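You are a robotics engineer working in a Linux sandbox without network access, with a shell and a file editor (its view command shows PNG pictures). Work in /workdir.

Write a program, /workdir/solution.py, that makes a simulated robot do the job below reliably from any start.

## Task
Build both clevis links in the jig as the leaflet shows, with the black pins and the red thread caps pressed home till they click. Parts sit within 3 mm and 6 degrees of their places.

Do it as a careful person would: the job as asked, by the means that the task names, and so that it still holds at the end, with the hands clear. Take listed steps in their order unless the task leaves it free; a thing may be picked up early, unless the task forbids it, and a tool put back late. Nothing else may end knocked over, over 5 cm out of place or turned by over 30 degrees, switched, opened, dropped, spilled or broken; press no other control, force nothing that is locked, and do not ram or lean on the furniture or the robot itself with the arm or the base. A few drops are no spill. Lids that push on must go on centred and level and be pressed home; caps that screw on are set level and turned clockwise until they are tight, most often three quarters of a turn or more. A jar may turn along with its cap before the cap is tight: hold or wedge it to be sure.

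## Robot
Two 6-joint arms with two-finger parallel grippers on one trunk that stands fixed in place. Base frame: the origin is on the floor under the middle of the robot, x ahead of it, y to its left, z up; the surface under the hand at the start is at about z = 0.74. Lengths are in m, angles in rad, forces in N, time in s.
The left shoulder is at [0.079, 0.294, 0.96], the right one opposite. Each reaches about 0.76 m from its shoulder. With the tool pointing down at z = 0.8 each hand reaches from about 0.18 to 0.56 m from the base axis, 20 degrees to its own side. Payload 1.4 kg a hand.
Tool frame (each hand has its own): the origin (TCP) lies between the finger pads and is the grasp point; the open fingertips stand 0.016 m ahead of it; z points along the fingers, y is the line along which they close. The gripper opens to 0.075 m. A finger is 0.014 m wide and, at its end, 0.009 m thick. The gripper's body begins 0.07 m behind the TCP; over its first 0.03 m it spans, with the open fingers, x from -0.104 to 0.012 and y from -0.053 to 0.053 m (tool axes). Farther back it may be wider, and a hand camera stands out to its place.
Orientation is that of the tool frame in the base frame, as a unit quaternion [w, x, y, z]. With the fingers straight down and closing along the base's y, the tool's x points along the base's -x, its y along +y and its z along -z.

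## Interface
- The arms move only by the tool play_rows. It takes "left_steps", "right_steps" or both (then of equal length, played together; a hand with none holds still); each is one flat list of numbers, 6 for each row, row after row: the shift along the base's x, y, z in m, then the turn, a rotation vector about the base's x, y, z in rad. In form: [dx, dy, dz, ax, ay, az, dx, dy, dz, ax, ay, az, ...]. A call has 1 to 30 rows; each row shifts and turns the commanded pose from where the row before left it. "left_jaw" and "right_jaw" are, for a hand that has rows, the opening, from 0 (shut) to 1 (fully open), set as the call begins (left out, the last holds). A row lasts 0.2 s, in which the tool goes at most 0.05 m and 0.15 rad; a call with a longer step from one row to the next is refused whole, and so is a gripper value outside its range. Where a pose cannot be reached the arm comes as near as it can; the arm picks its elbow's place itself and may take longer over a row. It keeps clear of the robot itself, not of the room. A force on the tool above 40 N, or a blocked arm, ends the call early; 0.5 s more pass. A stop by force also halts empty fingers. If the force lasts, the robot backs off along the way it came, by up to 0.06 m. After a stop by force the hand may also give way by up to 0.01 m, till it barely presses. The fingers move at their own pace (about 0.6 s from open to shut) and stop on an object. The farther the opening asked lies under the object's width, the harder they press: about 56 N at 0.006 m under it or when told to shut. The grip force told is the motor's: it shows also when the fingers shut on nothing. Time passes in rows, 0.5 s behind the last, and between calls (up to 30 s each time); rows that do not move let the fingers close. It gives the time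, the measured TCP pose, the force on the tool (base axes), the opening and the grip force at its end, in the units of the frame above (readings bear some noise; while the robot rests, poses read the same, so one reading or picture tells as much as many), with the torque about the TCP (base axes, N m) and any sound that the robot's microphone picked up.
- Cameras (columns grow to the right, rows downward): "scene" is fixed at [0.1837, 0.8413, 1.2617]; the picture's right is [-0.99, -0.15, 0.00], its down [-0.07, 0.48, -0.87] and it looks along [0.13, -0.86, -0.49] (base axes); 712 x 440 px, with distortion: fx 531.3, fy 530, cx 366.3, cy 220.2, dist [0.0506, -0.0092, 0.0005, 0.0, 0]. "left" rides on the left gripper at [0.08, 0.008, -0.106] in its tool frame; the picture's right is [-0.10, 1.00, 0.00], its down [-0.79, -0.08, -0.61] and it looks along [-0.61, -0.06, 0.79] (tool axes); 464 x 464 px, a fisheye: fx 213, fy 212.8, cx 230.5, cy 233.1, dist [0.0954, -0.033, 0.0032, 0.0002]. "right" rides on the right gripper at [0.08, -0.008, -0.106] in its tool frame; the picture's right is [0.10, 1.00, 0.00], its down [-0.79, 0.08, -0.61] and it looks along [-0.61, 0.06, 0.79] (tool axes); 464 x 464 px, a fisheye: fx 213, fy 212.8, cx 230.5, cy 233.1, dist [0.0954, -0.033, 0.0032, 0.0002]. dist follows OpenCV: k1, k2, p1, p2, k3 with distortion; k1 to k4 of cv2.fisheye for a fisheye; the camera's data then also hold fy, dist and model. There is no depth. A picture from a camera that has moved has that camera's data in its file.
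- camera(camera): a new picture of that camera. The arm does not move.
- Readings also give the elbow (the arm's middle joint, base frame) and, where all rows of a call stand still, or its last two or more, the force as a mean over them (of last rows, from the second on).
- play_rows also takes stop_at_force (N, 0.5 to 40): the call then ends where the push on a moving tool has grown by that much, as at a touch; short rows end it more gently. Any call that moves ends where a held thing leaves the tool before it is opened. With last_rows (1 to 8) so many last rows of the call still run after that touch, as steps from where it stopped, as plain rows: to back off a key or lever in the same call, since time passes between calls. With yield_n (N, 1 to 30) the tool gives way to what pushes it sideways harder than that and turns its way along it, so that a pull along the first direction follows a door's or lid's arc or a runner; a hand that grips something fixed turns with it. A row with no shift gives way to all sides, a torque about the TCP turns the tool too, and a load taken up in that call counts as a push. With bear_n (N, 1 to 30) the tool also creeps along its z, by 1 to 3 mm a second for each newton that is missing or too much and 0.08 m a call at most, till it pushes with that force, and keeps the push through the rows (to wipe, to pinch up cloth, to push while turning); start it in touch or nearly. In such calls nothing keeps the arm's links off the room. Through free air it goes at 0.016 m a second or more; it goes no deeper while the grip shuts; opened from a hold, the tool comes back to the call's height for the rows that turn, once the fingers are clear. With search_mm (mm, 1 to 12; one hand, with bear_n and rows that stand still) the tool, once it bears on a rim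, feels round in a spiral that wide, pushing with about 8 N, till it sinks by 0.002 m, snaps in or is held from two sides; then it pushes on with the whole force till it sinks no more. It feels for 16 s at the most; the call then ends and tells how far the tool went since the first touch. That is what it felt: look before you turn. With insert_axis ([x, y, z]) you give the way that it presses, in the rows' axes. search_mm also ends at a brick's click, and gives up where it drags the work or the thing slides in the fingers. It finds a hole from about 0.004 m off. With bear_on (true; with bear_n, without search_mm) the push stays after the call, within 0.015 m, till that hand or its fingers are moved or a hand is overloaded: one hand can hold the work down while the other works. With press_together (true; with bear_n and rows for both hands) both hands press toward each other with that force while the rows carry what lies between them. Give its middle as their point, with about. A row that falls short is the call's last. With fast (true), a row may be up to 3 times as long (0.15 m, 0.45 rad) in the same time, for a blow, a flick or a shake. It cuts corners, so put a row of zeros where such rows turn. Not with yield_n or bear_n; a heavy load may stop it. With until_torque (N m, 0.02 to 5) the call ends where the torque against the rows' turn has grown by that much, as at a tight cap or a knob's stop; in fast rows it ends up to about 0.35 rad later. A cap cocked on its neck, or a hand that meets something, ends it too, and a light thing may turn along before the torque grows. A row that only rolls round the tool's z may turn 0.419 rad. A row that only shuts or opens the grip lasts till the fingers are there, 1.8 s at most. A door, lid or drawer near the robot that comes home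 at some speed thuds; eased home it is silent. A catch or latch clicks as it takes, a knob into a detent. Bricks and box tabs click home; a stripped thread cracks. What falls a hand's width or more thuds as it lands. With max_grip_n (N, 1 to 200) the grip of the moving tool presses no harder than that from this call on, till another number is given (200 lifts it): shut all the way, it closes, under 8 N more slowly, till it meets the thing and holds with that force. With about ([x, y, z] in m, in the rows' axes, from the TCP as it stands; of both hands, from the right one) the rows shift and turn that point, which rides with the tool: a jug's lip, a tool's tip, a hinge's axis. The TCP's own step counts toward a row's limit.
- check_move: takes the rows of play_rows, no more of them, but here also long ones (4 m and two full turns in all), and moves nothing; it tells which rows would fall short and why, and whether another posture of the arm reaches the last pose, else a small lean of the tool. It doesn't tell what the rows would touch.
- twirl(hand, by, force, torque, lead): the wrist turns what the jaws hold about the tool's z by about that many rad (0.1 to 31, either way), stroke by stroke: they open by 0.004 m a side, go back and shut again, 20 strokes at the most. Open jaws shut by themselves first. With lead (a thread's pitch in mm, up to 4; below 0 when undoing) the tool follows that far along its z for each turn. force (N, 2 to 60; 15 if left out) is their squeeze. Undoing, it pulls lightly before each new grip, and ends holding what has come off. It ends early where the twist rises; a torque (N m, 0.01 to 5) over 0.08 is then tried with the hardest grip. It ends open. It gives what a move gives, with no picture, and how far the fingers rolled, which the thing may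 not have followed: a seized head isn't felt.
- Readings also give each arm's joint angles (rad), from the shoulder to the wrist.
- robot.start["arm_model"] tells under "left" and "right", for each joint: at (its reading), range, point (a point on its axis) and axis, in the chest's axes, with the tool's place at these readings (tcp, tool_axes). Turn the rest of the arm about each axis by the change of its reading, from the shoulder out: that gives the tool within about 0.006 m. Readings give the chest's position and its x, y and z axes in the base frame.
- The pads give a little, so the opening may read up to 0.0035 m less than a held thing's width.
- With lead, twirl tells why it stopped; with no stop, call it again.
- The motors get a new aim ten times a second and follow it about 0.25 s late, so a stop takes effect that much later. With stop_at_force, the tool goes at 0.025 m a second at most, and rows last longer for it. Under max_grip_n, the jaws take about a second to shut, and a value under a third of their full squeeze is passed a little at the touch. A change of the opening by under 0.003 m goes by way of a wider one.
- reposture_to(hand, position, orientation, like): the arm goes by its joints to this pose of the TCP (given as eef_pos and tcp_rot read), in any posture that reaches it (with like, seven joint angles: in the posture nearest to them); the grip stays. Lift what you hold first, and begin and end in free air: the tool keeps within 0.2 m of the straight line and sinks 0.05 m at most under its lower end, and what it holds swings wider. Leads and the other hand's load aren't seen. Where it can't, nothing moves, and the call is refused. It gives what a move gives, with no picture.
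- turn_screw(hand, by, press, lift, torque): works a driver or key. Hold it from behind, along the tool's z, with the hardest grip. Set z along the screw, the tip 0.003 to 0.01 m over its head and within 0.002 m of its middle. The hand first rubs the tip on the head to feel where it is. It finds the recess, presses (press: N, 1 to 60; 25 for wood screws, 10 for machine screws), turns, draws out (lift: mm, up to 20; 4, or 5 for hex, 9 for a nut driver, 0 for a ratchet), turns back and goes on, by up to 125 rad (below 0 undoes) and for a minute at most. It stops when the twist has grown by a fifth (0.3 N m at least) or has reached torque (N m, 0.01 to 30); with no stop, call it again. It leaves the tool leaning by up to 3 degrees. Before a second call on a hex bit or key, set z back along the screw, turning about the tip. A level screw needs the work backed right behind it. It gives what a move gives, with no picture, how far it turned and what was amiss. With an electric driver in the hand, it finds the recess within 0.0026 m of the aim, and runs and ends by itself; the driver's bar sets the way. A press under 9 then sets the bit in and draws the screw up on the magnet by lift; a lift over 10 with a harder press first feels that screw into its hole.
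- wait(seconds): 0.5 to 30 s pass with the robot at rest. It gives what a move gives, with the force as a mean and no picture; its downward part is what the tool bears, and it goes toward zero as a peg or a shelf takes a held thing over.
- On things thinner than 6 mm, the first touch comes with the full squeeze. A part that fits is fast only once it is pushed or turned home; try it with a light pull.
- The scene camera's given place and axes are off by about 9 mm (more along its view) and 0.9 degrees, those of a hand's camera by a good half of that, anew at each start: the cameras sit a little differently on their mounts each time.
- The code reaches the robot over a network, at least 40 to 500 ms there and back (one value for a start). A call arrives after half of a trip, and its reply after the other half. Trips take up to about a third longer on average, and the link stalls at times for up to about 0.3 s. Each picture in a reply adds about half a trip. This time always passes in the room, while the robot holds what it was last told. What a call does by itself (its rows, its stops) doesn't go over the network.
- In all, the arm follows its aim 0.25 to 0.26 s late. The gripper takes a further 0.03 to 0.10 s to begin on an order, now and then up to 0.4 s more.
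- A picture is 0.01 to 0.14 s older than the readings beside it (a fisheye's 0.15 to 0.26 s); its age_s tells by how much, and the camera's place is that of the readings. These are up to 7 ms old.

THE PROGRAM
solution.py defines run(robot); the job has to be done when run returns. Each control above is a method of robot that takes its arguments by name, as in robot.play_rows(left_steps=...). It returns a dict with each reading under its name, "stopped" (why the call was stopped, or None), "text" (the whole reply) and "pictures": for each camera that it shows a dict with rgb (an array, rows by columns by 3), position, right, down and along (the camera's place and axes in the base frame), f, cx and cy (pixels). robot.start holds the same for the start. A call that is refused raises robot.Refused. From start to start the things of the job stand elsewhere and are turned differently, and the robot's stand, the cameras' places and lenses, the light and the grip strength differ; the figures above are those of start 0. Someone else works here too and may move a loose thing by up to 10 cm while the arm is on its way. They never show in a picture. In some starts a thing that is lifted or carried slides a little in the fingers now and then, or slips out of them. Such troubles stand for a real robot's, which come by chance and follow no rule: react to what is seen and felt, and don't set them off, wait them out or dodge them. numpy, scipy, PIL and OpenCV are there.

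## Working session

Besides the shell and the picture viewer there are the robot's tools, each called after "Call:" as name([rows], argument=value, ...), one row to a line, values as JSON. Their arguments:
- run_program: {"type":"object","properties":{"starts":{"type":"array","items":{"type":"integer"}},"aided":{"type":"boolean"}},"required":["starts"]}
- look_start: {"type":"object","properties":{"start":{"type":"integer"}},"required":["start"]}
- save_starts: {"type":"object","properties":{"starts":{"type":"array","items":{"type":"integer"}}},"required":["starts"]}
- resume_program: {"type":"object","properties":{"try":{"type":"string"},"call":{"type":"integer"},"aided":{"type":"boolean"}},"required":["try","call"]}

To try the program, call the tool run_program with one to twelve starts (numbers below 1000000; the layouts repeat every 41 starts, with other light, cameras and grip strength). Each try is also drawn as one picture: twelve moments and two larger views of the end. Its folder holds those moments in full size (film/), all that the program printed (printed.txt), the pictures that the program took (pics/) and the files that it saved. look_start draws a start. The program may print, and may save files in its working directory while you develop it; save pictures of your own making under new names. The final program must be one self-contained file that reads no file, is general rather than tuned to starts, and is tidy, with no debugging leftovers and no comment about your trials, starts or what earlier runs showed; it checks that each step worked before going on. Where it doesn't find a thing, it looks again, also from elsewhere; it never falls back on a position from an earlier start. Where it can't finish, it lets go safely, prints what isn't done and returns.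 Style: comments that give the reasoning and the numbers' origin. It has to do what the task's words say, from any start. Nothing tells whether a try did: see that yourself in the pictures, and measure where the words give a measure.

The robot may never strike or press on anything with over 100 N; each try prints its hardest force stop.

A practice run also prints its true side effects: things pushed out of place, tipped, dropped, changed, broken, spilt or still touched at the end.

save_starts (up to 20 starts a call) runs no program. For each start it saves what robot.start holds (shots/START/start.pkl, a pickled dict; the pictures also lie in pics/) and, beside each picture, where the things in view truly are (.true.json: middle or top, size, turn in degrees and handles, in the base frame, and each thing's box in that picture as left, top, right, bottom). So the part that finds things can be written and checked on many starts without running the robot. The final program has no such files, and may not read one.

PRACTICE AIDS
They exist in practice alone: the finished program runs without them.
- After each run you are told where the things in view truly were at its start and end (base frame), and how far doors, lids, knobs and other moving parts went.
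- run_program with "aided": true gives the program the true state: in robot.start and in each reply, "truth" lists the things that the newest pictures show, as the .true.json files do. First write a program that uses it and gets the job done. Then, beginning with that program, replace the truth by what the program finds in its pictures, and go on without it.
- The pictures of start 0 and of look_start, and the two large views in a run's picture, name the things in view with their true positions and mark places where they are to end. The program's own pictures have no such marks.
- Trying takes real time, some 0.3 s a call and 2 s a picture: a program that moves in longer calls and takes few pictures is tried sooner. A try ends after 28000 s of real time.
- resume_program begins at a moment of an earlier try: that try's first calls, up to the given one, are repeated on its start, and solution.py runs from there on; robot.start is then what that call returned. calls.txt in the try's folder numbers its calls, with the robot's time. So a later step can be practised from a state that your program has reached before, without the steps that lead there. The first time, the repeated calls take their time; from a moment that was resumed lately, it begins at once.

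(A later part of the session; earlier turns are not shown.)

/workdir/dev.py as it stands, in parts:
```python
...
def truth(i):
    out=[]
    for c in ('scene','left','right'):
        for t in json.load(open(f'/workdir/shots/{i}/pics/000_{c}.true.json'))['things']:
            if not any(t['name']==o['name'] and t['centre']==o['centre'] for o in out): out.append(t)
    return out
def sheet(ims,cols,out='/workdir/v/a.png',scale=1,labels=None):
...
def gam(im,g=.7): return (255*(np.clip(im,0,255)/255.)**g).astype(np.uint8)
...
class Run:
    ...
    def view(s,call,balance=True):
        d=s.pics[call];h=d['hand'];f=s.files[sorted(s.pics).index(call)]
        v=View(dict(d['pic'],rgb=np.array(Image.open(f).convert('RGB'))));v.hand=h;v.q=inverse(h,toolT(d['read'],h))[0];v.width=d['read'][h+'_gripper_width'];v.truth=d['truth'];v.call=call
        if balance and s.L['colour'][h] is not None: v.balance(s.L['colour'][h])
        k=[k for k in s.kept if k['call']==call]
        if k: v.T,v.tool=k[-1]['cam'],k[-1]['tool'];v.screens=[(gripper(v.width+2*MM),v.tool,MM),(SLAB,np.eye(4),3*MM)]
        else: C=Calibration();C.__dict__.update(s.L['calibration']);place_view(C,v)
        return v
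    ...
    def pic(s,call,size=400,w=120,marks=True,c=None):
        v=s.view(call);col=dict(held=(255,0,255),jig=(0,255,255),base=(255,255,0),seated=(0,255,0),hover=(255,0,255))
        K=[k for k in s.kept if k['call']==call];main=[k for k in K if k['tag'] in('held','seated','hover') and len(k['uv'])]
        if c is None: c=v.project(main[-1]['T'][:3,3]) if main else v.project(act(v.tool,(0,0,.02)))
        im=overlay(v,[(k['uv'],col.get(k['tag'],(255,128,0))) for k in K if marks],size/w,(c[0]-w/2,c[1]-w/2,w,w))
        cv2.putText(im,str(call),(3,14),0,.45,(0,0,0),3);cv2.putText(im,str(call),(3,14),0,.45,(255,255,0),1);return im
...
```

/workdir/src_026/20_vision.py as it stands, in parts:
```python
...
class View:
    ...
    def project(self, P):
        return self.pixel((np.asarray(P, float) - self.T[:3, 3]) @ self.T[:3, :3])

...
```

Call:
run_program(starts=[126,134,135,139,143,150,157,124,125,131,132,136], aided=true)

```text
start 126: the program ran to its end; ended at 1318 s after 695 calls; force stops 0; side effects: none; picture: runs/026_start126/film.png
truly, at the start (base frame, m): blue link bar middle [0.537, 0.057, 0.745], turned -58.0 degrees; bronze bush middle [0.439, -0.2, 0.745], turned 27.0 degrees; steel clevis fork middle [0.332, 0.321, 0.752], turned 69.0 degrees; bronze bush middle [0.646, -0.042, 0.745], turned 75.0 degrees; steel clevis fork middle [0.402, 0.312, 0.752], turned 109.0 degrees; green link bar middle [0.636, 0.068, 0.745], turned -90.0 degrees; bronze bush middle [0.435, -0.15, 0.745], turned -61.0 degrees; steel clevis fork middle [0.464, 0.301, 0.752], turned 105.0 degrees; bronze bush middle [0.349, -0.205, 0.745], turned -5.0 degrees; steel clevis fork middle [0.592, 0.235, 0.752], turned 89.0 degrees; black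 lock pin middle [0.555, -0.065, 0.761], turned -19.0 degrees; red thread cap middle [0.5, -0.13, 0.754], turned -91.0 degrees; black lock pin middle [0.757, -0.221, 0.761], turned 70.0 degrees; red thread cap middle [0.499, -0.17, 0.754], turned -91.0 degrees; black lock pin middle [0.427, -0.3, 0.761], turned 176.0 degrees; red thread cap middle [0.498, -0.21, 0.754], turned -91.0 degrees
truly, at the end (base frame, m): blue link bar middle [0.435, 0.05, 0.763], turned -90.0 degrees; steel clevis fork middle [0.435, -0.033, 0.764], turned -89.0 degrees; steel clevis fork middle [0.355, 0.12, 0.764], turned 91.0 degrees; green link bar middle [0.355, 0.05, 0.763], turned -90.0 degrees; steel clevis fork middle [0.355, -0.021, 0.764], turned -90.0 degrees; steel clevis fork middle [0.436, 0.132, 0.764], turned 89.0 degrees; black lock pin middle [0.434, -0.01, 0.768], turned -39.0 degrees; red thread cap middle [0.355, -0.05, 0.764], turned 0.0 degrees; black lock pin middle [0.435, 0.11, 0.768], turned -61.0 degrees; red thread cap middle [0.435, -0.062, 0.764], turned 1.0 degrees; black lock pin middle [0.355, 0.002, 0.768], turned 85.0 degrees; red thread cap middle [0.354, 0.149, 0.764], turned -179.0 degrees; black lock pin middle [0.355, 0.098, 0.768], turned -160.0 degrees; red thread cap middle [0.436, 0.16, 0.764], turned 179.0 degrees; wooden pin board middle [0.526, -0.192, 0.755], turned -91.0 degrees
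undone 0 bad 0 wall 2577

start 134: the program ran to its end; ended at 1375 s after 641 calls; force stops 0; side effects: none; picture: runs/026_start134/film.png
truly, at the start (base frame, m): blue link bar middle [0.368, 0.163, 0.745], turned -39.0 degrees; bronze bush middle [0.186, -0.116, 0.745], turned 149.0 degrees; steel clevis fork middle [0.213, 0.294, 0.752], turned 90.0 degrees; bronze bush middle [0.232, -0.335, 0.745], turned 99.0 degrees; steel clevis fork middle [0.259, 0.269, 0.752], turned 96.0 degrees; green link bar middle [0.492, 0.096, 0.745], turned -98.0 degrees; bronze bush middle [0.418, 0.008, 0.745], turned -117.0 degrees; steel clevis fork middle [0.328, 0.289, 0.752], turned 105.0 degrees; bronze bush middle [0.489, -0.33, 0.745], turned -82.0 degrees; steel clevis fork middle [0.499, 0.23, 0.752], turned 60.0 degrees; black lock pin middle [0.324, 0.078, 0.761], turned 63.0 degrees; red thread cap middle [0.368, -0.095, 0.754], turned -77.0 degrees; black lock pin middle [0.368, -0.012, 0.761], turned -17.0 degrees; red thread cap middle [0.377, -0.134, 0.754], turned -77.0 degrees; black lock pin middle [0.365, 0.03, 0.761], turned -96.0 degrees; red thread cap middle [0.386, -0.173, 0.754], turned -77.0 degrees
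truly, at the end (base frame, m): blue link bar middle [0.285, 0.05, 0.763], turned -90.0 degrees; steel clevis fork middle [0.206, 0.121, 0.764], turned 90.0 degrees; steel clevis fork middle [0.285, 0.132, 0.764], turned 90.0 degrees; green link bar middle [0.205, 0.05, 0.763], turned -90.0 degrees; steel clevis fork middle [0.285, -0.033, 0.764], turned -90.0 degrees; steel clevis fork middle [0.205, -0.021, 0.764], turned -86.0 degrees; black lock pin middle [0.285, -0.01, 0.768], turned -27.0 degrees; red thread cap middle [0.285, 0.161, 0.764], turned -180.0 degrees; black lock pin middle [0.285, 0.11, 0.768], turned 113.0 degrees; red thread cap middle [0.206, 0.149, 0.764], turned 179.0 degrees; black lock pin middle [0.205, 0.098, 0.768], turned 161.0 degrees; red thread cap middle [0.206, -0.049, 0.764], turned 1.0 degrees; black lock pin middle [0.205, 0.002, 0.768], turned 99.0 degrees; red thread cap middle [0.285, -0.061, 0.764], turned 0.0 degrees; wooden pin board middle [0.409, -0.147, 0.755], turned -77.0 degrees; green plug middle [0.227, 0.59, 0.747], turned -90.0 degrees
undone 0 bad 0 wall 2265

start 135: the program ran to its end; ended at 2123 s after 813 calls; force stops 0; side effects: none; picture: runs/026_start135/film.png
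truly, at the start (base frame, m): blue link bar middle [0.409, -0.112, 0.745], turned -118.0 degrees; bronze bush middle [0.192, -0.123, 0.745], turned -82.0 degrees; steel clevis fork middle [0.269, 0.184, 0.752], turned 78.0 degrees; bronze bush middle [0.21, -0.286, 0.745], turned -51.0 degrees; steel clevis fork middle [0.336, 0.17, 0.752], turned 102.0 degrees; green link bar middle [0.433, 0.08, 0.745], turned 132.0 degrees; bronze bush middle [0.515, -0.422, 0.745], turned 80.0 degrees; steel clevis fork middle [0.418, 0.197, 0.752], turned 81.0 degrees; bronze bush middle [0.357, -0.347, 0.745], turned 170.0 degrees; steel clevis fork middle [0.474, 0.237, 0.752], turned 95.0 degrees; black lock pin middle [0.257, -0.283, 0.761], turned -85.0 degrees; red thread cap middle [0.413, -0.223, 0.754], turned -90.0 degrees; black lock pin middle [0.509, -0.347, 0.75], turned 91.0 degrees; red thread cap middle [0.413, -0.263, 0.754], turned -90.0 degrees; black lock pin middle [0.242, -0.405, 0.761], turned 12.0 degrees; red thread cap middle [0.413, -0.303, 0.754], turned -90.0 degrees
truly, at the end (base frame, m): blue link bar middle [0.335, -0.05, 0.763], turned -90.0 degrees; steel clevis fork middle [0.335, 0.032, 0.764], turned 91.0 degrees; steel clevis fork middle [0.336, 0.17, 0.752], turned 102.0 degrees; green link bar middle [0.255, -0.05, 0.763], turned 90.0 degrees; bronze bush middle [0.378, 0.009, 0.745], turned -94.0 degrees; steel clevis fork middle [0.255, -0.121, 0.764], turned -90.0 degrees; steel clevis fork middle [0.255, 0.02, 0.764], turned 91.0 degrees; black lock pin middle [0.335, 0.01, 0.768], turned 5.0 degrees; red thread cap middle [0.254, 0.048, 0.764], turned -178.0 degrees; black lock pin middle [0.255, -0.098, 0.768], turned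 -70.0 degrees; red thread cap middle [0.334, 0.06, 0.764], turned -179.0 degrees; black lock pin middle [0.255, -0.002, 0.768], turned 101.0 degrees; red thread cap middle [0.255, -0.149, 0.764], turned 0.0 degrees; black lock pin middle [0.683, -0.189, 0.761], turned 179.0 degrees; red thread cap middle [0.413, -0.343, 0.754], turned -90.0 degrees; green plug middle [0.277, 0.49, 0.747], turned -90.0 degrees
ABORT
undone 4 bad 7 wall 4026

start 139: the program ran to its end; ended at 1152 s after 647 calls; force stops 0; side effects: none; picture: runs/026_start139/film.png
truly, at the start (base frame, m): blue link bar middle [0.523, -0.013, 0.745], turned -74.0 degrees; bronze bush middle [0.37, -0.229, 0.745], turned -146.0 degrees; steel clevis fork middle [0.297, 0.275, 0.752], turned 107.0 degrees; bronze bush middle [0.429, -0.308, 0.745], turned 76.0 degrees; steel clevis fork middle [0.365, 0.197, 0.752], turned 92.0 degrees; green link bar middle [0.547, 0.325, 0.745], turned 121.0 degrees; bronze bush middle [0.601, 0.034, 0.745], turned 78.0 degrees; steel clevis fork middle [0.449, 0.239, 0.752], turned 82.0 degrees; bronze bush middle [0.378, -0.297, 0.745], turned -74.0 degrees; steel clevis fork middle [0.462, 0.133, 0.752], turned 93.0 degrees; black lock pin middle [0.44, 0.007, 0.761], turned 177.0 degrees; red thread cap middle [0.51, -0.134, 0.754], turned -95.0 degrees; black lock pin middle [0.504, -0.237, 0.754], turned 56.0 degrees; red thread cap middle [0.506, -0.174, 0.754], turned -95.0 degrees; black lock pin middle [0.454, -0.06, 0.761], turned -113.0 degrees; red thread cap middle [0.503, -0.214, 0.754], turned -95.0 degrees
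truly, at the end (base frame, m): blue link bar middle [0.385, 0.0, 0.763], turned -90.0 degrees; steel clevis fork middle [0.305, -0.07, 0.764], turned -89.0 degrees; steel clevis fork middle [0.385, 0.083, 0.764], turned 90.0 degrees; green link bar middle [0.305, 0.0, 0.763], turned 90.0 degrees; bronze bush middle [0.385, -0.059, 0.764], turned 2.0 degrees; steel clevis fork middle [0.385, -0.083, 0.764], turned -90.0 degrees; bronze bush middle [0.305, -0.047, 0.764], turned -54.0 degrees; steel clevis fork middle [0.305, 0.071, 0.764], turned 90.0 degrees; black lock pin middle [0.305, 0.048, 0.768], turned -93.0 degrees; red thread cap middle [0.386, -0.111, 0.764], turned 1.0 degrees; black lock pin middle [0.385, -0.06, 0.768], turned 147.0 degrees; red thread cap middle [0.306, -0.099, 0.764], turned 1.0 degrees; black lock pin middle [0.305, -0.048, 0.768], turned -122.0 degrees; red thread cap middle [0.385, 0.111, 0.764], turned -180.0 degrees; black lock pin middle [0.385, 0.06, 0.768], turned -126.0 degrees; red thread cap middle [0.305, 0.099, 0.764], turned 180.0 degrees
undone 0 bad 3 wall 2448

start 143: the program ran to its end; ended at 1893 s after 591 calls; force stops 0; side effects: none; picture: runs/026_start143/film.png
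truly, at the start (base frame, m): blue link bar middle [0.451, 0.407, 0.745], turned 20.0 degrees; bronze bush middle [0.553, -0.3, 0.745], turned -39.0 degrees; steel clevis fork middle [0.351, 0.291, 0.752], turned 111.0 degrees; bronze bush middle [0.373, -0.272, 0.745], turned 176.0 degrees; steel clevis fork middle [0.438, 0.274, 0.752], turned 92.0 degrees; green link bar middle [0.634, 0.012, 0.745], turned 91.0 degrees; bronze bush middle [0.664, -0.221, 0.745], turned 132.0 degrees; steel clevis fork middle [0.499, 0.26, 0.752], turned 82.0 degrees; bronze bush middle [0.438, -0.249, 0.745], turned 163.0 degrees; steel clevis fork middle [0.58, 0.198, 0.752], turned 84.0 degrees; black lock pin middle [0.552, 0.123, 0.761], turned 20.0 degrees; red thread cap middle [0.552, -0.108, 0.754], turned -97.0 degrees; black lock pin middle [0.4, -0.176, 0.761], turned 83.0 degrees; red thread cap middle [0.547, -0.148, 0.754], turned -97.0 degrees; black lock pin middle [0.648, -0.035, 0.754], turned -91.0 degrees; red thread cap middle [0.542, -0.187, 0.754], turned -97.0 degrees
truly, at the end (base frame, m): blue link bar middle [0.435, 0.05, 0.763], turned -90.0 degrees; steel clevis fork middle [0.435, 0.132, 0.764], turned 88.0 degrees; bronze bush middle [0.292, -0.315, 0.745], turned -176.0 degrees; steel clevis fork middle [0.438, 0.274, 0.752], turned 92.0 degrees; green link bar middle [0.697, 0.01, 0.745], turned 82.0 degrees; bronze bush middle [0.664, -0.221, 0.745], turned 132.0 degrees; steel clevis fork middle [0.435, -0.033, 0.764], turned -90.0 degrees; steel clevis fork middle [0.58, 0.198, 0.752], turned 84.0 degrees; black lock pin middle [0.435, 0.11, 0.768], turned 169.0 degrees; red thread cap middle [0.553, -0.107, 0.754], turned -98.0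 degrees; black lock pin middle [0.4, -0.176, 0.761], turned 83.0 degrees; red thread cap middle [0.436, 0.16, 0.764], turned 178.0 degrees; black lock pin middle [0.548, 0.003, 0.748], turned -72.0 degrees; red thread cap middle [0.435, -0.062, 0.764], turned 0.0 degrees; black lock pin middle [0.435, -0.01, 0.768], turned 164.0 degrees; red thread cap middle [0.537, -0.226, 0.754], turned -97.0 degrees
ABORT
undone 9 bad 8 wall 3589

start 150: the program ran to its end; ended at 1327 s after 691 calls; force stops 0; side effects: none; picture: runs/026_start150/film.png
truly, at the start (base frame, m): blue link bar middle [0.367, 0.173, 0.745], turned -92.0 degrees; bronze bush middle [0.212, -0.335, 0.745], turned -122.0 degrees; steel clevis fork middle [0.196, 0.307, 0.752], turned 100.0 degrees; bronze bush middle [0.188, -0.086, 0.745], turned 81.0 degrees; steel clevis fork middle [0.282, 0.316, 0.752], turned 51.0 degrees; green link bar middle [0.416, 0.03, 0.745], turned -6.0 degrees; bronze bush middle [0.516, 0.051, 0.745], turned -6.0 degrees; steel clevis fork middle [0.35, 0.373, 0.752], turned 82.0 degrees; bronze bush middle [0.268, -0.187, 0.745], turned -141.0 degrees; steel clevis fork middle [0.441, 0.313, 0.752], turned 112.0 degrees; black lock pin middle [0.507, 0.219, 0.761], turned 50.0 degrees; red thread cap middle [0.385, -0.096, 0.754], turned -92.0 degrees; black lock pin middle [0.395, -0.024, 0.761], turned 126.0 degrees; red thread cap middle [0.384, -0.136, 0.754], turned -92.0 degrees; black lock pin middle [0.216, -0.209, 0.761], turned 138.0 degrees; red thread cap middle [0.382, -0.176, 0.754], turned -92.0 degrees
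truly, at the end (base frame, m): blue link bar middle [0.285, 0.1, 0.763], turned -90.0 degrees; steel clevis fork middle [0.205, 0.171, 0.764], turned 94.0 degrees; steel clevis fork middle [0.285, 0.017, 0.764], turned -90.0 degrees; green link bar middle [0.205, 0.1, 0.763], turned -90.0 degrees; steel clevis fork middle [0.205, 0.029, 0.764], turned -89.0 degrees; steel clevis fork middle [0.285, 0.182, 0.764], turned 93.0 degrees; black lock pin middle [0.285, 0.16, 0.768], turned -131.0 degrees; red thread cap middle [0.204, 0.199, 0.764], turned -179.0 degrees; black lock pin middle [0.205, 0.148, 0.768], turned -43.0 degrees; red thread cap middle [0.206, 0.001, 0.764], turned 1.0 degrees; black lock pin middle [0.205, 0.052, 0.768], turned 148.0 degrees; red thread cap middle [0.286, 0.21, 0.764], turned 179.0 degrees; black lock pin middle [0.285, 0.04, 0.768], turned -167.0 degrees; red thread cap middle [0.285, -0.011, 0.764], turned 0.0 degrees; wooden pin board middle [0.411, -0.157, 0.755], turned -92.0 degrees
undone 0 bad 2 wall 2317

start 157: the program ran to its end; ended at 1400 s after 747 calls; force stops 0; side effects: none; picture: runs/026_start157/film.png
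truly, at the start (base frame, m): blue link bar middle [0.411, 0.068, 0.745], turned -85.0 degrees; bronze bush middle [0.557, -0.235, 0.745], turned 64.0 degrees; steel clevis fork middle [0.21, 0.266, 0.752], turned 100.0 degrees; bronze bush middle [0.467, -0.085, 0.745], turned -37.0 degrees; steel clevis fork middle [0.263, 0.224, 0.752], turned 91.0 degrees; green link bar middle [0.475, 0.16, 0.745], turned -89.0 degrees; bronze bush middle [0.47, -0.023, 0.745], turned 145.0 degrees; steel clevis fork middle [0.324, 0.253, 0.752], turned 70.0 degrees; bronze bush middle [0.321, -0.244, 0.745], turned -130.0 degrees; steel clevis fork middle [0.397, 0.251, 0.752], turned 78.0 degrees; black lock pin middle [0.465, 0.037, 0.761], turned -51.0 degrees; red thread cap middle [0.437, -0.18, 0.754], turned -90.0 degrees; black lock pin middle [0.532, -0.013, 0.761], turned 140.0 degrees; red thread cap middle [0.437, -0.22, 0.754], turned -90.0 degrees; black lock pin middle [0.589, -0.173, 0.761], turned -38.0 degrees; red thread cap middle [0.437, -0.26, 0.754], turned -90.0 degrees
truly, at the end (base frame, m): blue link bar middle [0.335, 0.0, 0.763], turned -90.0 degrees; steel clevis fork middle [0.335, -0.083, 0.764], turned -89.0 degrees; steel clevis fork middle [0.255, 0.07, 0.764], turned 90.0 degrees; green link bar middle [0.255, 0.0, 0.763], turned -90.0 degrees; bronze bush middle [0.255, -0.048, 0.764], turned -172.0 degrees; steel clevis fork middle [0.335, 0.084, 0.764], turned 90.0 degrees; bronze bush middle [0.335, -0.06, 0.764], turned -152.0 degrees; steel clevis fork middle [0.254, -0.072, 0.764], turned -90.0 degrees; black lock pin middle [0.255, -0.048, 0.768], turned -141.0 degrees; red thread cap middle [0.255, 0.098, 0.764], turned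 180.0 degrees; black lock pin middle [0.335, -0.06, 0.768], turned 87.0 degrees; red thread cap middle [0.254, -0.1, 0.764], turned -1.0 degrees; black lock pin middle [0.335, 0.06, 0.768], turned -158.0 degrees; red thread cap middle [0.335, 0.112, 0.764], turned -180.0 degrees; black lock pin middle [0.255, 0.048, 0.768], turned -46.0 degrees; red thread cap middle [0.336, -0.112, 0.764], turned 1.0 degrees
undone 0 bad 1 wall 2735

start 124: the program ran to its end; ended at 1222 s after 666 calls; force stops 0; side effects: none; picture: runs/026_start124/film.png
truly, at the start (base frame, m): blue link bar middle [0.475, 0.024, 0.745], turned -85.0 degrees; bronze bush middle [0.612, -0.25, 0.745], turned -166.0 degrees; steel clevis fork middle [0.299, 0.286, 0.752], turned 72.0 degrees; bronze bush middle [0.525, -0.101, 0.745], turned -157.0 degrees; steel clevis fork middle [0.356, 0.288, 0.752], turned 93.0 degrees; green link bar middle [0.579, 0.103, 0.745], turned -93.0 degrees; bronze bush middle [0.618, -0.351, 0.745], turned -81.0 degrees; steel clevis fork middle [0.344, 0.196, 0.752], turned 72.0 degrees; bronze bush middle [0.359, -0.189, 0.745], turned 129.0 degrees; steel clevis fork middle [0.451, 0.301, 0.752], turned 66.0 degrees; black lock pin middle [0.563, -0.037, 0.761], turned -90.0 degrees; red thread cap middle [0.484, -0.228, 0.754], turned -83.0 degrees; black lock pin middle [0.482, 0.136, 0.761], turned 117.0 degrees; red thread cap middle [0.49, -0.268, 0.754], turned -83.0 degrees; black lock pin middle [0.609, -0.112, 0.761], turned -37.0 degrees; red thread cap middle [0.495, -0.308, 0.754], turned -83.0 degrees
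truly, at the end (base frame, m): blue link bar middle [0.385, 0.0, 0.763], turned -90.0 degrees; bronze bush middle [0.385, 0.059, 0.764], turned 22.0 degrees; steel clevis fork middle [0.305, -0.071, 0.764], turned -89.0 degrees; steel clevis fork middle [0.305, 0.071, 0.764], turned 91.0 degrees; green link bar middle [0.305, 0.0, 0.763], turned 90.0 degrees; steel clevis fork middle [0.385, 0.082, 0.764], turned 90.0 degrees; steel clevis fork middle [0.385, -0.083, 0.764], turned -90.0 degrees; black lock pin middle [0.385, -0.06, 0.768], turned -169.0 degrees; red thread cap middle [0.385, -0.112, 0.764], turned 0.0 degrees; black lock pin middle [0.305, -0.048, 0.768], turned 25.0 degrees; red thread cap middle [0.305, -0.099, 0.764], turned 0.0 degrees; black lock pin middle [0.385, 0.06, 0.768], turned 124.0 degrees; red thread cap middle [0.384, 0.111, 0.764], turned -179.0 degrees; black lock pin middle [0.305, 0.048, 0.768], turned 133.0 degrees; red thread cap middle [0.304, 0.099, 0.764], turned -179.0 degrees; green plug middle [0.327, 0.54, 0.747], turned -90.0 degrees
undone 0 bad 0 wall 2470

start 125: the program ran to its end; ended at 1321 s after 562 calls; force stops 3, the hardest at 46 N; side effects: none; picture: runs/026_start125/film.png
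truly, at the start (base frame, m): blue link bar middle [0.528, 0.045, 0.745], turned -174.0 degrees; bronze bush middle [0.292, -0.278, 0.745], turned -74.0 degrees; steel clevis fork middle [0.283, 0.37, 0.752], turned 127.0 degrees; bronze bush middle [0.379, -0.148, 0.745], turned -114.0 degrees; steel clevis fork middle [0.364, 0.351, 0.752], turned 110.0 degrees; green link bar middle [0.515, 0.199, 0.745], turned 14.0 degrees; bronze bush middle [0.548, -0.296, 0.745], turned -159.0 degrees; steel clevis fork middle [0.462, 0.282, 0.752], turned 106.0 degrees; bronze bush middle [0.408, -0.238, 0.745], turned -17.0 degrees; steel clevis fork middle [0.57, 0.33, 0.752], turned 69.0 degrees; black lock pin middle [0.421, -0.012, 0.761], turned -46.0 degrees; red thread cap middle [0.487, -0.08, 0.754], turned -90.0 degrees; black lock pin middle [0.346, -0.276, 0.761], turned -128.0 degrees; red thread cap middle [0.487, -0.12, 0.754], turned -90.0 degrees; black lock pin middle [0.386, 0.039, 0.761], turned -38.0 degrees; red thread cap middle [0.487, -0.16, 0.754], turned -90.0 degrees
truly, at the end (base frame, m): blue link bar middle [0.344, 0.26, 0.745], turned -179.0 degrees; bronze bush middle [0.304, 0.145, 0.76], turned 163.0 degrees; steel clevis fork middle [0.283, 0.37, 0.752], turned 127.0 degrees; bronze bush middle [0.248, 0.174, 0.745], turned 45.0 degrees; steel clevis fork middle [0.364, 0.351, 0.752], turned 110.0 degrees; green link bar middle [0.263, 0.109, 0.752], turned -101.0 degrees; bronze bush middle [0.304, 0.12, 0.764], turned -56.0 degrees; steel clevis fork middle [0.682, 0.247, 0.752], turned 80.0 degrees; bronze bush middle [0.31, 0.051, 0.759], turned 151.0 degrees; steel clevis fork middle [0.57, 0.33, 0.752], turned 69.0 degrees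; black lock pin middle [0.421, -0.012, 0.761], turned -46.0 degrees; red thread cap middle [0.487, -0.08, 0.754], turned -90.0 degrees; black lock pin middle [0.346, -0.276, 0.761], turned -128.0 degrees; red thread cap middle [0.487, -0.12, 0.754], turned -90.0 degrees; black lock pin middle [0.382, 0.044, 0.761], turned -43.0 degrees; red thread cap middle [0.487, -0.16, 0.754], turned -90.0 degrees
Trouble with a bar: the left arm was stopped: stopped in row 2 (left hand): the force on the tool passed its limit at 43 N (the readings are from after the stop); the commanded pose is now the measured one
ABORT
undone 17 bad 8 wall 2474

start 131: the program ran to its end; ended at 1155 s after 631 calls; force stops 0; side effects: none; picture: runs/026_start131/film.png
truly, at the start (base frame, m): blue link bar middle [0.252, -0.092, 0.745], turned -43.0 degrees; bronze bush middle [0.484, -0.011, 0.745], turned -100.0 degrees; steel clevis fork middle [0.265, 0.357, 0.752], turned 101.0 degrees; bronze bush middle [0.379, -0.13, 0.745], turned -15.0 degrees; steel clevis fork middle [0.442, 0.225, 0.752], turned 62.0 degrees; green link bar middle [0.475, 0.36, 0.745], turned -84.0 degrees; bronze bush middle [0.563, 0.072, 0.745], turned 45.0 degrees; steel clevis fork middle [0.363, 0.317, 0.752], turned 102.0 degrees; bronze bush middle [0.463, -0.306, 0.745], turned -145.0 degrees; steel clevis fork middle [0.365, 0.41, 0.752], turned 94.0 degrees; black lock pin middle [0.543, -0.252, 0.761], turned 46.0 degrees; red thread cap middle [0.457, -0.068, 0.754], turned -92.0 degrees; black lock pin middle [0.498, 0.051, 0.761], turned 49.0 degrees; red thread cap middle [0.455, -0.108, 0.754], turned -92.0 degrees; black lock pin middle [0.37, -0.31, 0.761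], turned 141.0 degrees; red thread cap middle [0.453, -0.148, 0.754], turned -92.0 degrees
truly, at the end (base frame, m): blue link bar middle [0.335, 0.1, 0.763], turned -90.0 degrees; steel clevis fork middle [0.335, 0.017, 0.764], turned -89.0 degrees; steel clevis fork middle [0.255, 0.171, 0.764], turned 90.0 degrees; green link bar middle [0.255, 0.1, 0.763], turned 90.0 degrees; steel clevis fork middle [0.255, 0.029, 0.764], turned -90.0 degrees; steel clevis fork middle [0.335, 0.183, 0.764], turned 90.0 degrees; black lock pin middle [0.335, 0.04, 0.768], turned -44.0 degrees; red thread cap middle [0.255, 0.199, 0.764], turned 180.0 degrees; black lock pin middle [0.335, 0.16, 0.768], turned -61.0 degrees; red thread cap middle [0.336, -0.011, 0.764], turned 1.0 degrees; black lock pin middle [0.255, 0.148, 0.768], turned 39.0 degrees; red thread cap middle [0.336, 0.211, 0.764], turned 180.0 degrees; black lock pin middle [0.255, 0.052, 0.768], turned -161.0 degrees; red thread cap middle [0.255, 0.001, 0.764], turned 0.0 degrees; wooden pin board middle [0.482, -0.129, 0.755], turned -92.0 degrees
undone 0 bad 0 wall 2237

start 132: the program ran to its end; ended at 1228 s after 640 calls; force stops 0; side effects: none; picture: runs/026_start132/film.png
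truly, at the start (base frame, m): blue link bar middle [0.488, 0.147, 0.745], turned 90.0 degrees; bronze bush middle [0.535, 0.2, 0.745], turned 75.0 degrees; steel clevis fork middle [0.321, 0.334, 0.752], turned 75.0 degrees; bronze bush middle [0.531, -0.338, 0.745], turned 72.0 degrees; steel clevis fork middle [0.397, 0.362, 0.752], turned 89.0 degrees; green link bar middle [0.578, 0.029, 0.745], turned -125.0 degrees; bronze bush middle [0.467, 0.004, 0.745], turned -45.0 degrees; steel clevis fork middle [0.461, 0.308, 0.752], turned 101.0 degrees; bronze bush middle [0.285, -0.215, 0.745], turned 14.0 degrees; steel clevis fork middle [0.547, 0.289, 0.752], turned 101.0 degrees; black lock pin middle [0.521, -0.01, 0.761], turned 76.0 degrees; red thread cap middle [0.487, -0.08, 0.754], turned -90.0 degrees; black lock pin middle [0.491, -0.265, 0.761], turned -125.0 degrees; red thread cap middle [0.487, -0.12, 0.754], turned -90.0 degrees; black lock pin middle [0.412, -0.258, 0.761], turned 15.0 degrees; red thread cap middle [0.487, -0.16, 0.754], turned -90.0 degrees
truly, at the end (base frame, m): blue link bar middle [0.385, 0.1, 0.763], turned 90.0 degrees; steel clevis fork middle [0.385, 0.017, 0.764], turned -87.0 degrees; steel clevis fork middle [0.385, 0.182, 0.764], turned 90.0 degrees; green link bar middle [0.305, 0.1, 0.763], turned -90.0 degrees; steel clevis fork middle [0.305, 0.029, 0.764], turned -90.0 degrees; steel clevis fork middle [0.305, 0.17, 0.764], turned 91.0 degrees; black lock pin middle [0.385, 0.16, 0.768], turned 158.0 degrees; red thread cap middle [0.385, 0.21, 0.764], turned -180.0 degrees; black lock pin middle [0.305, 0.052, 0.768], turned 142.0 degrees; red thread cap middle [0.304, 0.199, 0.764], turned -178.0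 degrees; black lock pin middle [0.385, 0.04, 0.768], turned -76.0 degrees; red thread cap middle [0.305, 0.0, 0.764], turned 0.0 degrees; black lock pin middle [0.305, 0.148, 0.768], turned -110.0 degrees; red thread cap middle [0.385, -0.011, 0.764], turned 0.0 degrees
undone 0 bad 0 wall 2118

start 136: the program ran to its end; ended at 1304 s after 703 calls; force stops 0; side effects: none; picture: runs/026_start136/film.png
truly, at the start (base frame, m): blue link bar middle [0.47, -0.018, 0.745], turned -87.0 degrees; bronze bush middle [0.533, -0.061, 0.745], turned -164.0 degrees; steel clevis fork middle [0.281, 0.304, 0.752], turned 78.0 degrees; bronze bush middle [0.636, -0.118, 0.745], turned 72.0 degrees; steel clevis fork middle [0.336, 0.314, 0.752], turned 92.0 degrees; green link bar middle [0.622, 0.293, 0.745], turned 101.0 degrees; bronze bush middle [0.532, 0.019, 0.745], turned -39.0 degrees; steel clevis fork middle [0.452, 0.333, 0.752], turned 92.0 degrees; bronze bush middle [0.396, -0.123, 0.745], turned -69.0 degrees; steel clevis fork middle [0.523, 0.22, 0.752], turned 94.0 degrees; black lock pin middle [0.427, -0.187, 0.761], turned 156.0 degrees; red thread cap middle [0.488, -0.138, 0.754], turned -92.0 degrees; black lock pin middle [0.368, -0.175, 0.761], turned -15.0 degrees; red thread cap middle [0.487, -0.178, 0.754], turned -92.0 degrees; black lock pin middle [0.328, -0.168, 0.761], turned 157.0 degrees; red thread cap middle [0.485, -0.218, 0.754], turned -92.0 degrees
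truly, at the end (base frame, m): blue link bar middle [0.385, 0.05, 0.763], turned -90.0 degrees; steel clevis fork middle [0.385, 0.132, 0.764], turned 88.0 degrees; steel clevis fork middle [0.306, 0.12, 0.764], turned 91.0 degrees; green link bar middle [0.305, 0.05, 0.763], turned 90.0 degrees; steel clevis fork middle [0.385, -0.033, 0.764], turned -90.0 degrees; steel clevis fork middle [0.305, -0.021, 0.764], turned -86.0 degrees; black lock pin middle [0.305, 0.002, 0.768], turned 67.0 degrees; red thread cap middle [0.306, 0.148, 0.764], turned 180.0 degrees; black lock pin middle [0.385, -0.01, 0.768], turned -94.0 degrees; red thread cap middle [0.306, -0.049, 0.764], turned 1.0 degrees; black lock pin middle [0.385, 0.11, 0.768], turned -141.0 degrees; red thread cap middle [0.386, 0.16, 0.764], turned 178.0 degrees; black lock pin middle [0.305, 0.098, 0.768], turned 130.0 degrees; red thread cap middle [0.385, -0.062, 0.764], turned 0.0 degrees; wooden pin board middle [0.514, -0.197, 0.755], turned -93.0 degrees
undone 0 bad 1 wall 2552
```

```bash
cd /workdir; W=170 ./lg 26 125 0 160 ' (held|settle|carry|orient|rack) |spot ' | head -100
```

```text
  30   49 found ['blue', 'green', 'bush', 'bush', 'bush', 'bush', 'fork', 'fork', 'fork', 'fork', 'pin', 'pin', 'pin', 'cap', 'cap', 'cap', 'cap']
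  30   49 MOVE ('blue', 'blue', 0) left cost 0.7 w18 [0.53 0.05 0.74] 6/0/10  direct
  31   82 lookout -15/0/30 parallax 45 steep 34
  33   86 first [-0.06 -3.14 -0.02 -1.46 0.36 -0.34] True
  36   95 hover [ 0.43 -0.96 -1.26 -1.19 -0.49 0.32] m0.82 s0.77 l523
  36   95 hover [ 0.97 2.07 -0.53 -0.96 -1.04 0.8 ] m0.81 s0.79 l439
  44  113 width 16.80 17.50 [-1.91 -0. 1.2 0. -0.14 0. ]
  48  120 jig m0.98 l1204 [-0.91 -0.21 -0.36 0.09 0.17 -0.1 ] [0.1 0.2 0.23]
  50  124 jig m0.98 l1165 [-0.44 -0.52 0.18 -0.01 -0.09 0.04] [0.09 0.2 0.22]
  50  124 SLID? [ 0.03 0.02 -4.84 0.57 -8.26 -0.03] m0.63>0.82 s0.68>0.77
  50  124 line_up [-0.84 -0.51 4.67] [-8.42 0.69 -0.31]
  52  128 jig m0.97 l1174 [-0.23 0.2 0.01 -0. -0.08 0.05] [0.09 0.17 0.24]
  52  128 line_up [-2.71 -2.14 3.26] [-4.06 -0.47 -0.05]
  54  132 jig m0.97 l1101 [ 0.21 -0.13 -0.26 -0.11 -0.24 0.12] [0.1 0.17 0.25]
  54  132 line_up [0.97 0.15 1.94] [-3.16 0.19 -0.27]
  56  136 jig m0.98 l1086 [-0.05 -0.31 0.17 -0.1 -0.18 0.03] [0.1 0.16 0.26]
  56  136 line_up [ 2.53 -0.44 -4.57] [ 1.63 0.11 -0.32]
  57  139 advance [0. 0. 1.3] [ 0.44 -1.03 3.26] []
  58  141 press 2 [ 0.69 -0.14 1.74 0.04 -0.11 -0.03] []
  62  145 jig m0.99 l1073 [-0.54 -0.41 0.42 -0.14 -0.09 -0.1 ] [0.1 0.16 0.28]
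  62  145 SEATED m0.91 s0.79 l414 [ 0.07 -1.04 3.52 1.06 5.92 0.91] [1.7 1.74]
  62  145 PUSH left -120/0/0 9.30
  64  149 jig m0.98 l1150 [-0.51 -0.24 -0.15 -0.2 0.1 -0.09] [0.15 0.13 0.25]
  69  162 press 6 [-1.06 -1.03 12.93 -0.16 -0.12 0.2 ] []
  70  163 felt 15.13
  72  165 jig m0.97 l1162 [-0.23 0.32 0.2 -0.22 0.13 0.08] [0.15 0.13 0.29]
  72  165 SEATED m0.80 s0.76 l672 [ 0.74 0.04 7.78 11.42 9.1 -0.22] [1.51 1.56]
  72  165 PUSH left -120/0/0 9.30
  74  168 jig m0.90 l1290 [ 0.18 0.4 -0. -0.28 0.07 0.13] [0.15 0.13 0.24]
  79  180 press 6 [-0.19 1.11 12.3 0.32 -0.22 0.41] []
  80  182 felt 14.59
  82  184 jig m0.89 l1279 [-0.05 0.14 0.21 -0.19 0.24 -0.01] [0.15 0.13 0.29]
  82  184 SEATED m0.80 s0.77 l635 [ 1.04 0.28 7.29 11.08 8.5 -0.33] [1.52 1.57]
  84  189 jig m0.90 l1585 [ 0.91 0.48 0.37 -0.05 0.09 0.15] [0.07 0.06 0.26]
  84  189 SEATED m0.75 s0.74 l805 [ 1.18 -1.28 10.74 0.92 11.03 2.43] [0.46 1.49]
  84  189 STUCK ('blue', 'blue', 0) 10.74
  84  189 MOVE ('blue', 'blue', 0) left cost 20.2 w18 [0.39 0.1 0.77] -87/-1/-4  via [0.35 0.28 0.74]
  84  189 lookout -87/-1/-4 parallax 43 steep 27
  86  216 first [-1.97 -0.45 -0.02 -0.73 0.86 -0.85] True
  89  221 hover [ 0.19 0.06 -0.53 -0.38 0.37 -0.25] m0.80 s0.83 l651
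  89  221 hover [ 1.45 -1.12 0.36 -1.03 0.36 -0.37] m0.97 s0.84 l514
  93  232 width 16.80 17.50 [-0.13 -0. -0.62 -0. 0.1 0. ]
 102  248 MOVE ('blue', 'blue', 0) left cost 0.5 w18 [0.35 0.28 0.74] 0/0/10  direct
 102  248 lookout 0/0/0 parallax 44 steep 7
 104  252 first [ 0.15 0.25 -0.01 -0.44 0.69 -0.27] True
 107  261 hover [-0.02 -0.02 -0.33 -0.14 0.17 -0.01] m0.99 s0.86 l608
 107  261 hover [ 0.23 -0.18 0.34 -0.79 -0.63 0.47] m0.91 s0.80 l709
 111  270 width 16.70 17.50 [-0.58 -0. 0.28 0. -0.09 -0. ]
 115  277 jig m0.98 l1185 [-1.29 -0.05 -0.08 0.08 0.1 -0.15] [0.09 0.17 0.22]
 117  281 jig m0.97 l1254 [-0.31 0.58 -0.1 0.03 0.03 0.09] [0.1 0.16 0.22]
 117  281 line_up [-6.38 -7.59 5.81] [-3.28 -1.61 -0.35]
 119  285 jig m0.96 l1248 [-1.1 0.91 0.05 0.24 0.15 -0.05] [0.09 0.16 0.22]
 119  285 line_up [-6.58 -7.23 4.72] [-3.96 -1.39 0.05]
 121  289 jig m0.99 l1149 [-2.27 0.4 0.03 0.34 0.12 -0.18] [0.09 0.16 0.22]
 121  289 line_up [-1.76 -4.84 2.33] [-6.54 -1.02 0.21]
 123  293 jig m0.99 l1173 [-1.63 -0.55 0.08 0.05 0.06 -0.16] [0.09 0.14 0.24]
 123  293 SLID? [ 0.05 0. 0.29 -0.18 -8.56 0.31] m0.72>0.97 s0.82>0.84
 123  293 line_up [ 2.91 -0.71 1.94] [-7.79 -0.46 -0.27]
 124  296 advance [0. 0. 1.3] [ 1.26 -1.85 10.06] []
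 124  296 BLOCKED [ 1.26 -1.85 10.06] [-1. 0.07 -0. ]
 125  298 advance [ 1.26 -1.85 13.3 ] [ 4.86 0.24 12.44] []
 127  301 jig m0.97 l1269 [-0.17 -0. -0.27 -0.1 -0.11 0.09] [0.08 0.12 0.25]
 127  301 line_up [ 6.39 8.09 -3.45] [-7.4 1.54 -0.55]
 129  305 jig m0.97 l1220 [-0.28 -0.36 -0.57 -0.16 -0.2 -0.03] [0.09 0.1 0.28]
 129  305 line_up [6.18 6.24 5.22] [1.56 1.94 0.02]
 131  309 jig m0.97 l1203 [ 0.5 -0.39 -0.64 -0.3 -0.24 -0.03] [0.09 0.1 0.28]
 131  309 line_up [8.03 8.17 4.92] [ 1.87 2.02 -0.24]
 133  313 jig m0.98 l1211 [ 0.93 -0.75 -0.93 -0.27 -0.4 0.04] [0.09 0.1 0.28]
 133  313 line_up [7.75 7.96 5.14] [ 1.74 1.96 -0.02]
 134  316 advance [0. 0. 1.3] [ 7.66 8.82 16.49] []
 134  316 BLOCKED [ 7.66 8.82 16.49] [-0.98 0.18 -0. ]
 135  318 advance [ 7.66 8.82 13.3 ] [ 9.05 9.83 15.7 ] []
 137  321 jig m0.96 l1211 [ 1.12 -0.78 -1.04 -0.38 -0.36 0.08] [0.09 0.1 0.28]
 137  321 line_up [6.61 7.71 5.18] [ 1.49 1.62 -0.14]
 139  326 jig m0.98 l1212 [ 1.13 -0.74 -1.52 -0.31 -0.37 0.14] [0.09 0.1 0.28]
 139  326 line_up [4.47 4.94 5.61] [ 2.12 1.29 -0.35]
 141  330 jig m0.97 l1217 [ 1.1 -0.89 -1.44 -0.38 -0.37 0.14] [0.09 0.1 0.28]
 141  330 line_up [5.92 6.14 4.73] [ 1.29 1.37 -0.01]
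 143  334 jig m0.98 l1215 [ 1.26 -1.29 -1.29 -0.4 -0.37 0.17] [0.09 0.1 0.28]
 143  334 line_up [5.7 5.12 4.68] [ 1.4 1.2 -0.09]
 144  337 advance [ 0.98 -0.22 1.3 ] [ 7.56 5.4 16.14] []
 144  337 BLOCKED [ 7.56 5.4 16.14] [-0.98 0.22 -0. ]
 145  338 advance [ 7.56 5.4 13.3 ] [ 9.09 6.27 15.84] []
 147  342 jig m0.98 l1186 [ 0.67 -1.79 -1.66 -0.42 -0.37 0.05] [0.1 0.11 0.28]
 147  342 line_up [4.13 0.75 5.96] [0.46 0.47 0.17]
 149  346 jig m0.99 l1197 [ 0.75 -1.27 -1.72 -0.48 -0.35 0.12] [0.1 0.1 0.28]
 149  346 line_up [ 1.62 -1.57 5.32] [ 0.37 -0.67 -0.18]
 151  350 jig m0.98 l1212 [ 0.36 -2.14 -1.69 -0.56 -0.3 0.1 ] [0.1 0.1 0.28]
 151  350 line_up [-0.2 -1.94 5.12] [ 0.04 -0.88 -0.04]
 153  354 jig m0.98 l1209 [ 0.26 -1.97 -1.99 -0.51 -0.23 0.09] [0.1 0.1 0.28]
 153  354 line_up [-0.18 -2.36 5.37] [-0.41 -0.41 -0.06]
 154  357 advance [-0.97 0.23 1.3 ] [-1.87 -1.29 17.19] []
 154  357 BLOCKED [-1.87 -1.29 17.19] [-0.97 0.23 -0. ]
 155  358 advance [-1.87 -1.29 13.3 ] [-1.74 -2.02 18.11] []
 157  361 jig m0.98 l1209 [ 0.03 -2.2 -2.36 -0.5 -0.23 0.03] [0.1 0.1 0.28]
 157  361 line_up [-1.22 -2.18 5.33] [-0.14 -0.43 0.05]
 159  365 jig m0.99 l1210 [ 0.23 -1.56 -2.33 -0.57 -0.17 0.09] [0.1 0.1 0.28]
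 159  365 line_up [-1.17 -2.26 5.48] [ 0. -0.9 -0.14]
```

```bash
cd /workdir; export OMP_NUM_THREADS=1; python3 - <<'E'
exec(open('/workdir/dev.py').read())
R=Run(26,125)
ims=[R.view(c).rgb for c in (12,48)]
print(sorted(R.pics)[:16])
sheet([gam(i) for i in ims],2)
for st in (2,43):
    print(st,[(t['name'],t['centre']) for t in truth(st) if 'pin' in t['name'] or 'jig' in t['name']])
print([(t['name'],t['centre']) for t in R.L['truth'] if 'pin' in t['name'] or 'jig' in t['name']])
E
```

```text
Traceback (most recent call last):
  File "<stdin>", line 3, in <module>
  File "<string>", line 71, in view
KeyError: 12
```

View /workdir/v/a.png

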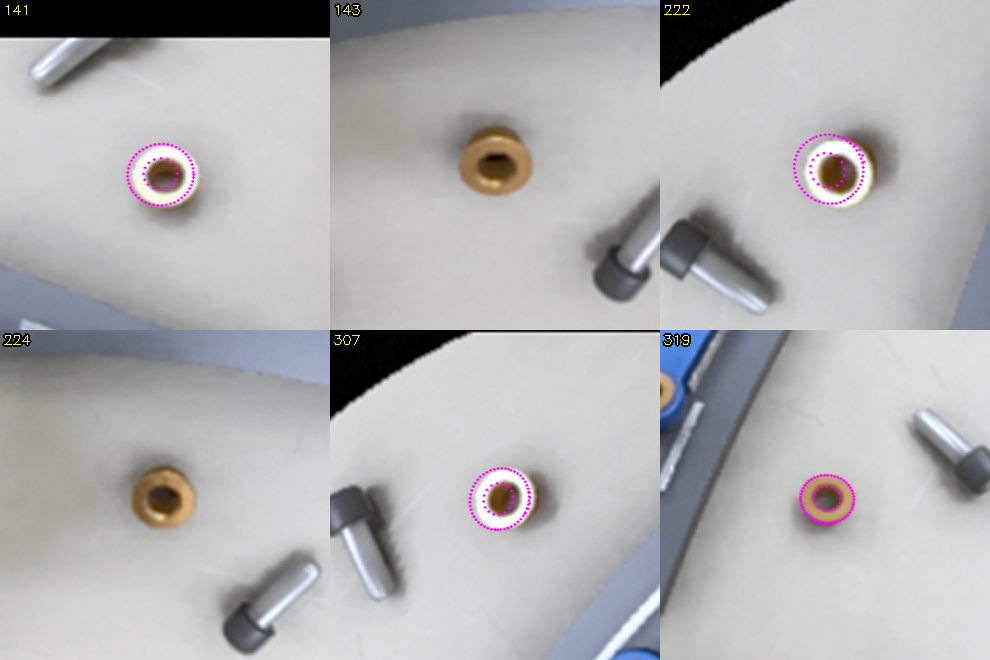

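```bash
cd /workdir; export OMP_NUM_THREADS=1; python3 - <<'E'
exec(open('/workdir/dev.py').read())
R=Run(26,125)
print(sorted(R.pics)[:18])
P=np.array([.386,.039,.765])
cs=sorted(R.pics)[:14]
cs=sorted(cs,key=lambda c:np.linalg.norm(R.view(c).T[:3,3]-P))[:5]+[48]
sheet([R.pic(c,330,150,False,R.view(c).project(P)) for c in cs],3)
for st in (2,43):
    print(st,[(t['name'],t['centre']) for t in truth(st) if 'pin' in t['name'] or 'jig' in t['name']])
print([(t['name'],t['centre']) for t in R.L['truth'] if 'pin' in t['name'] or 'jig' in t['name']])
E
```

```text
[3, 5, 7, 9, 11, 13, 15, 18, 20, 22, 24, 26, 28, 30, 33, 36, 46, 48]
2 [('black lock pin', [0.421, -0.012, 0.761]), ('black lock pin', [0.346, -0.276, 0.761]), ('black lock pin', [0.386, 0.039, 0.761])]
43 [('black lock pin', [0.421, -0.012, 0.761]), ('black lock pin', [0.346, -0.276, 0.761]), ('black lock pin', [0.386, 0.039, 0.761])]
[('black lock pin', [0.421, -0.012, 0.761]), ('black lock pin', [0.346, -0.276, 0.761]), ('black lock pin', [0.386, 0.039, 0.761])]
```

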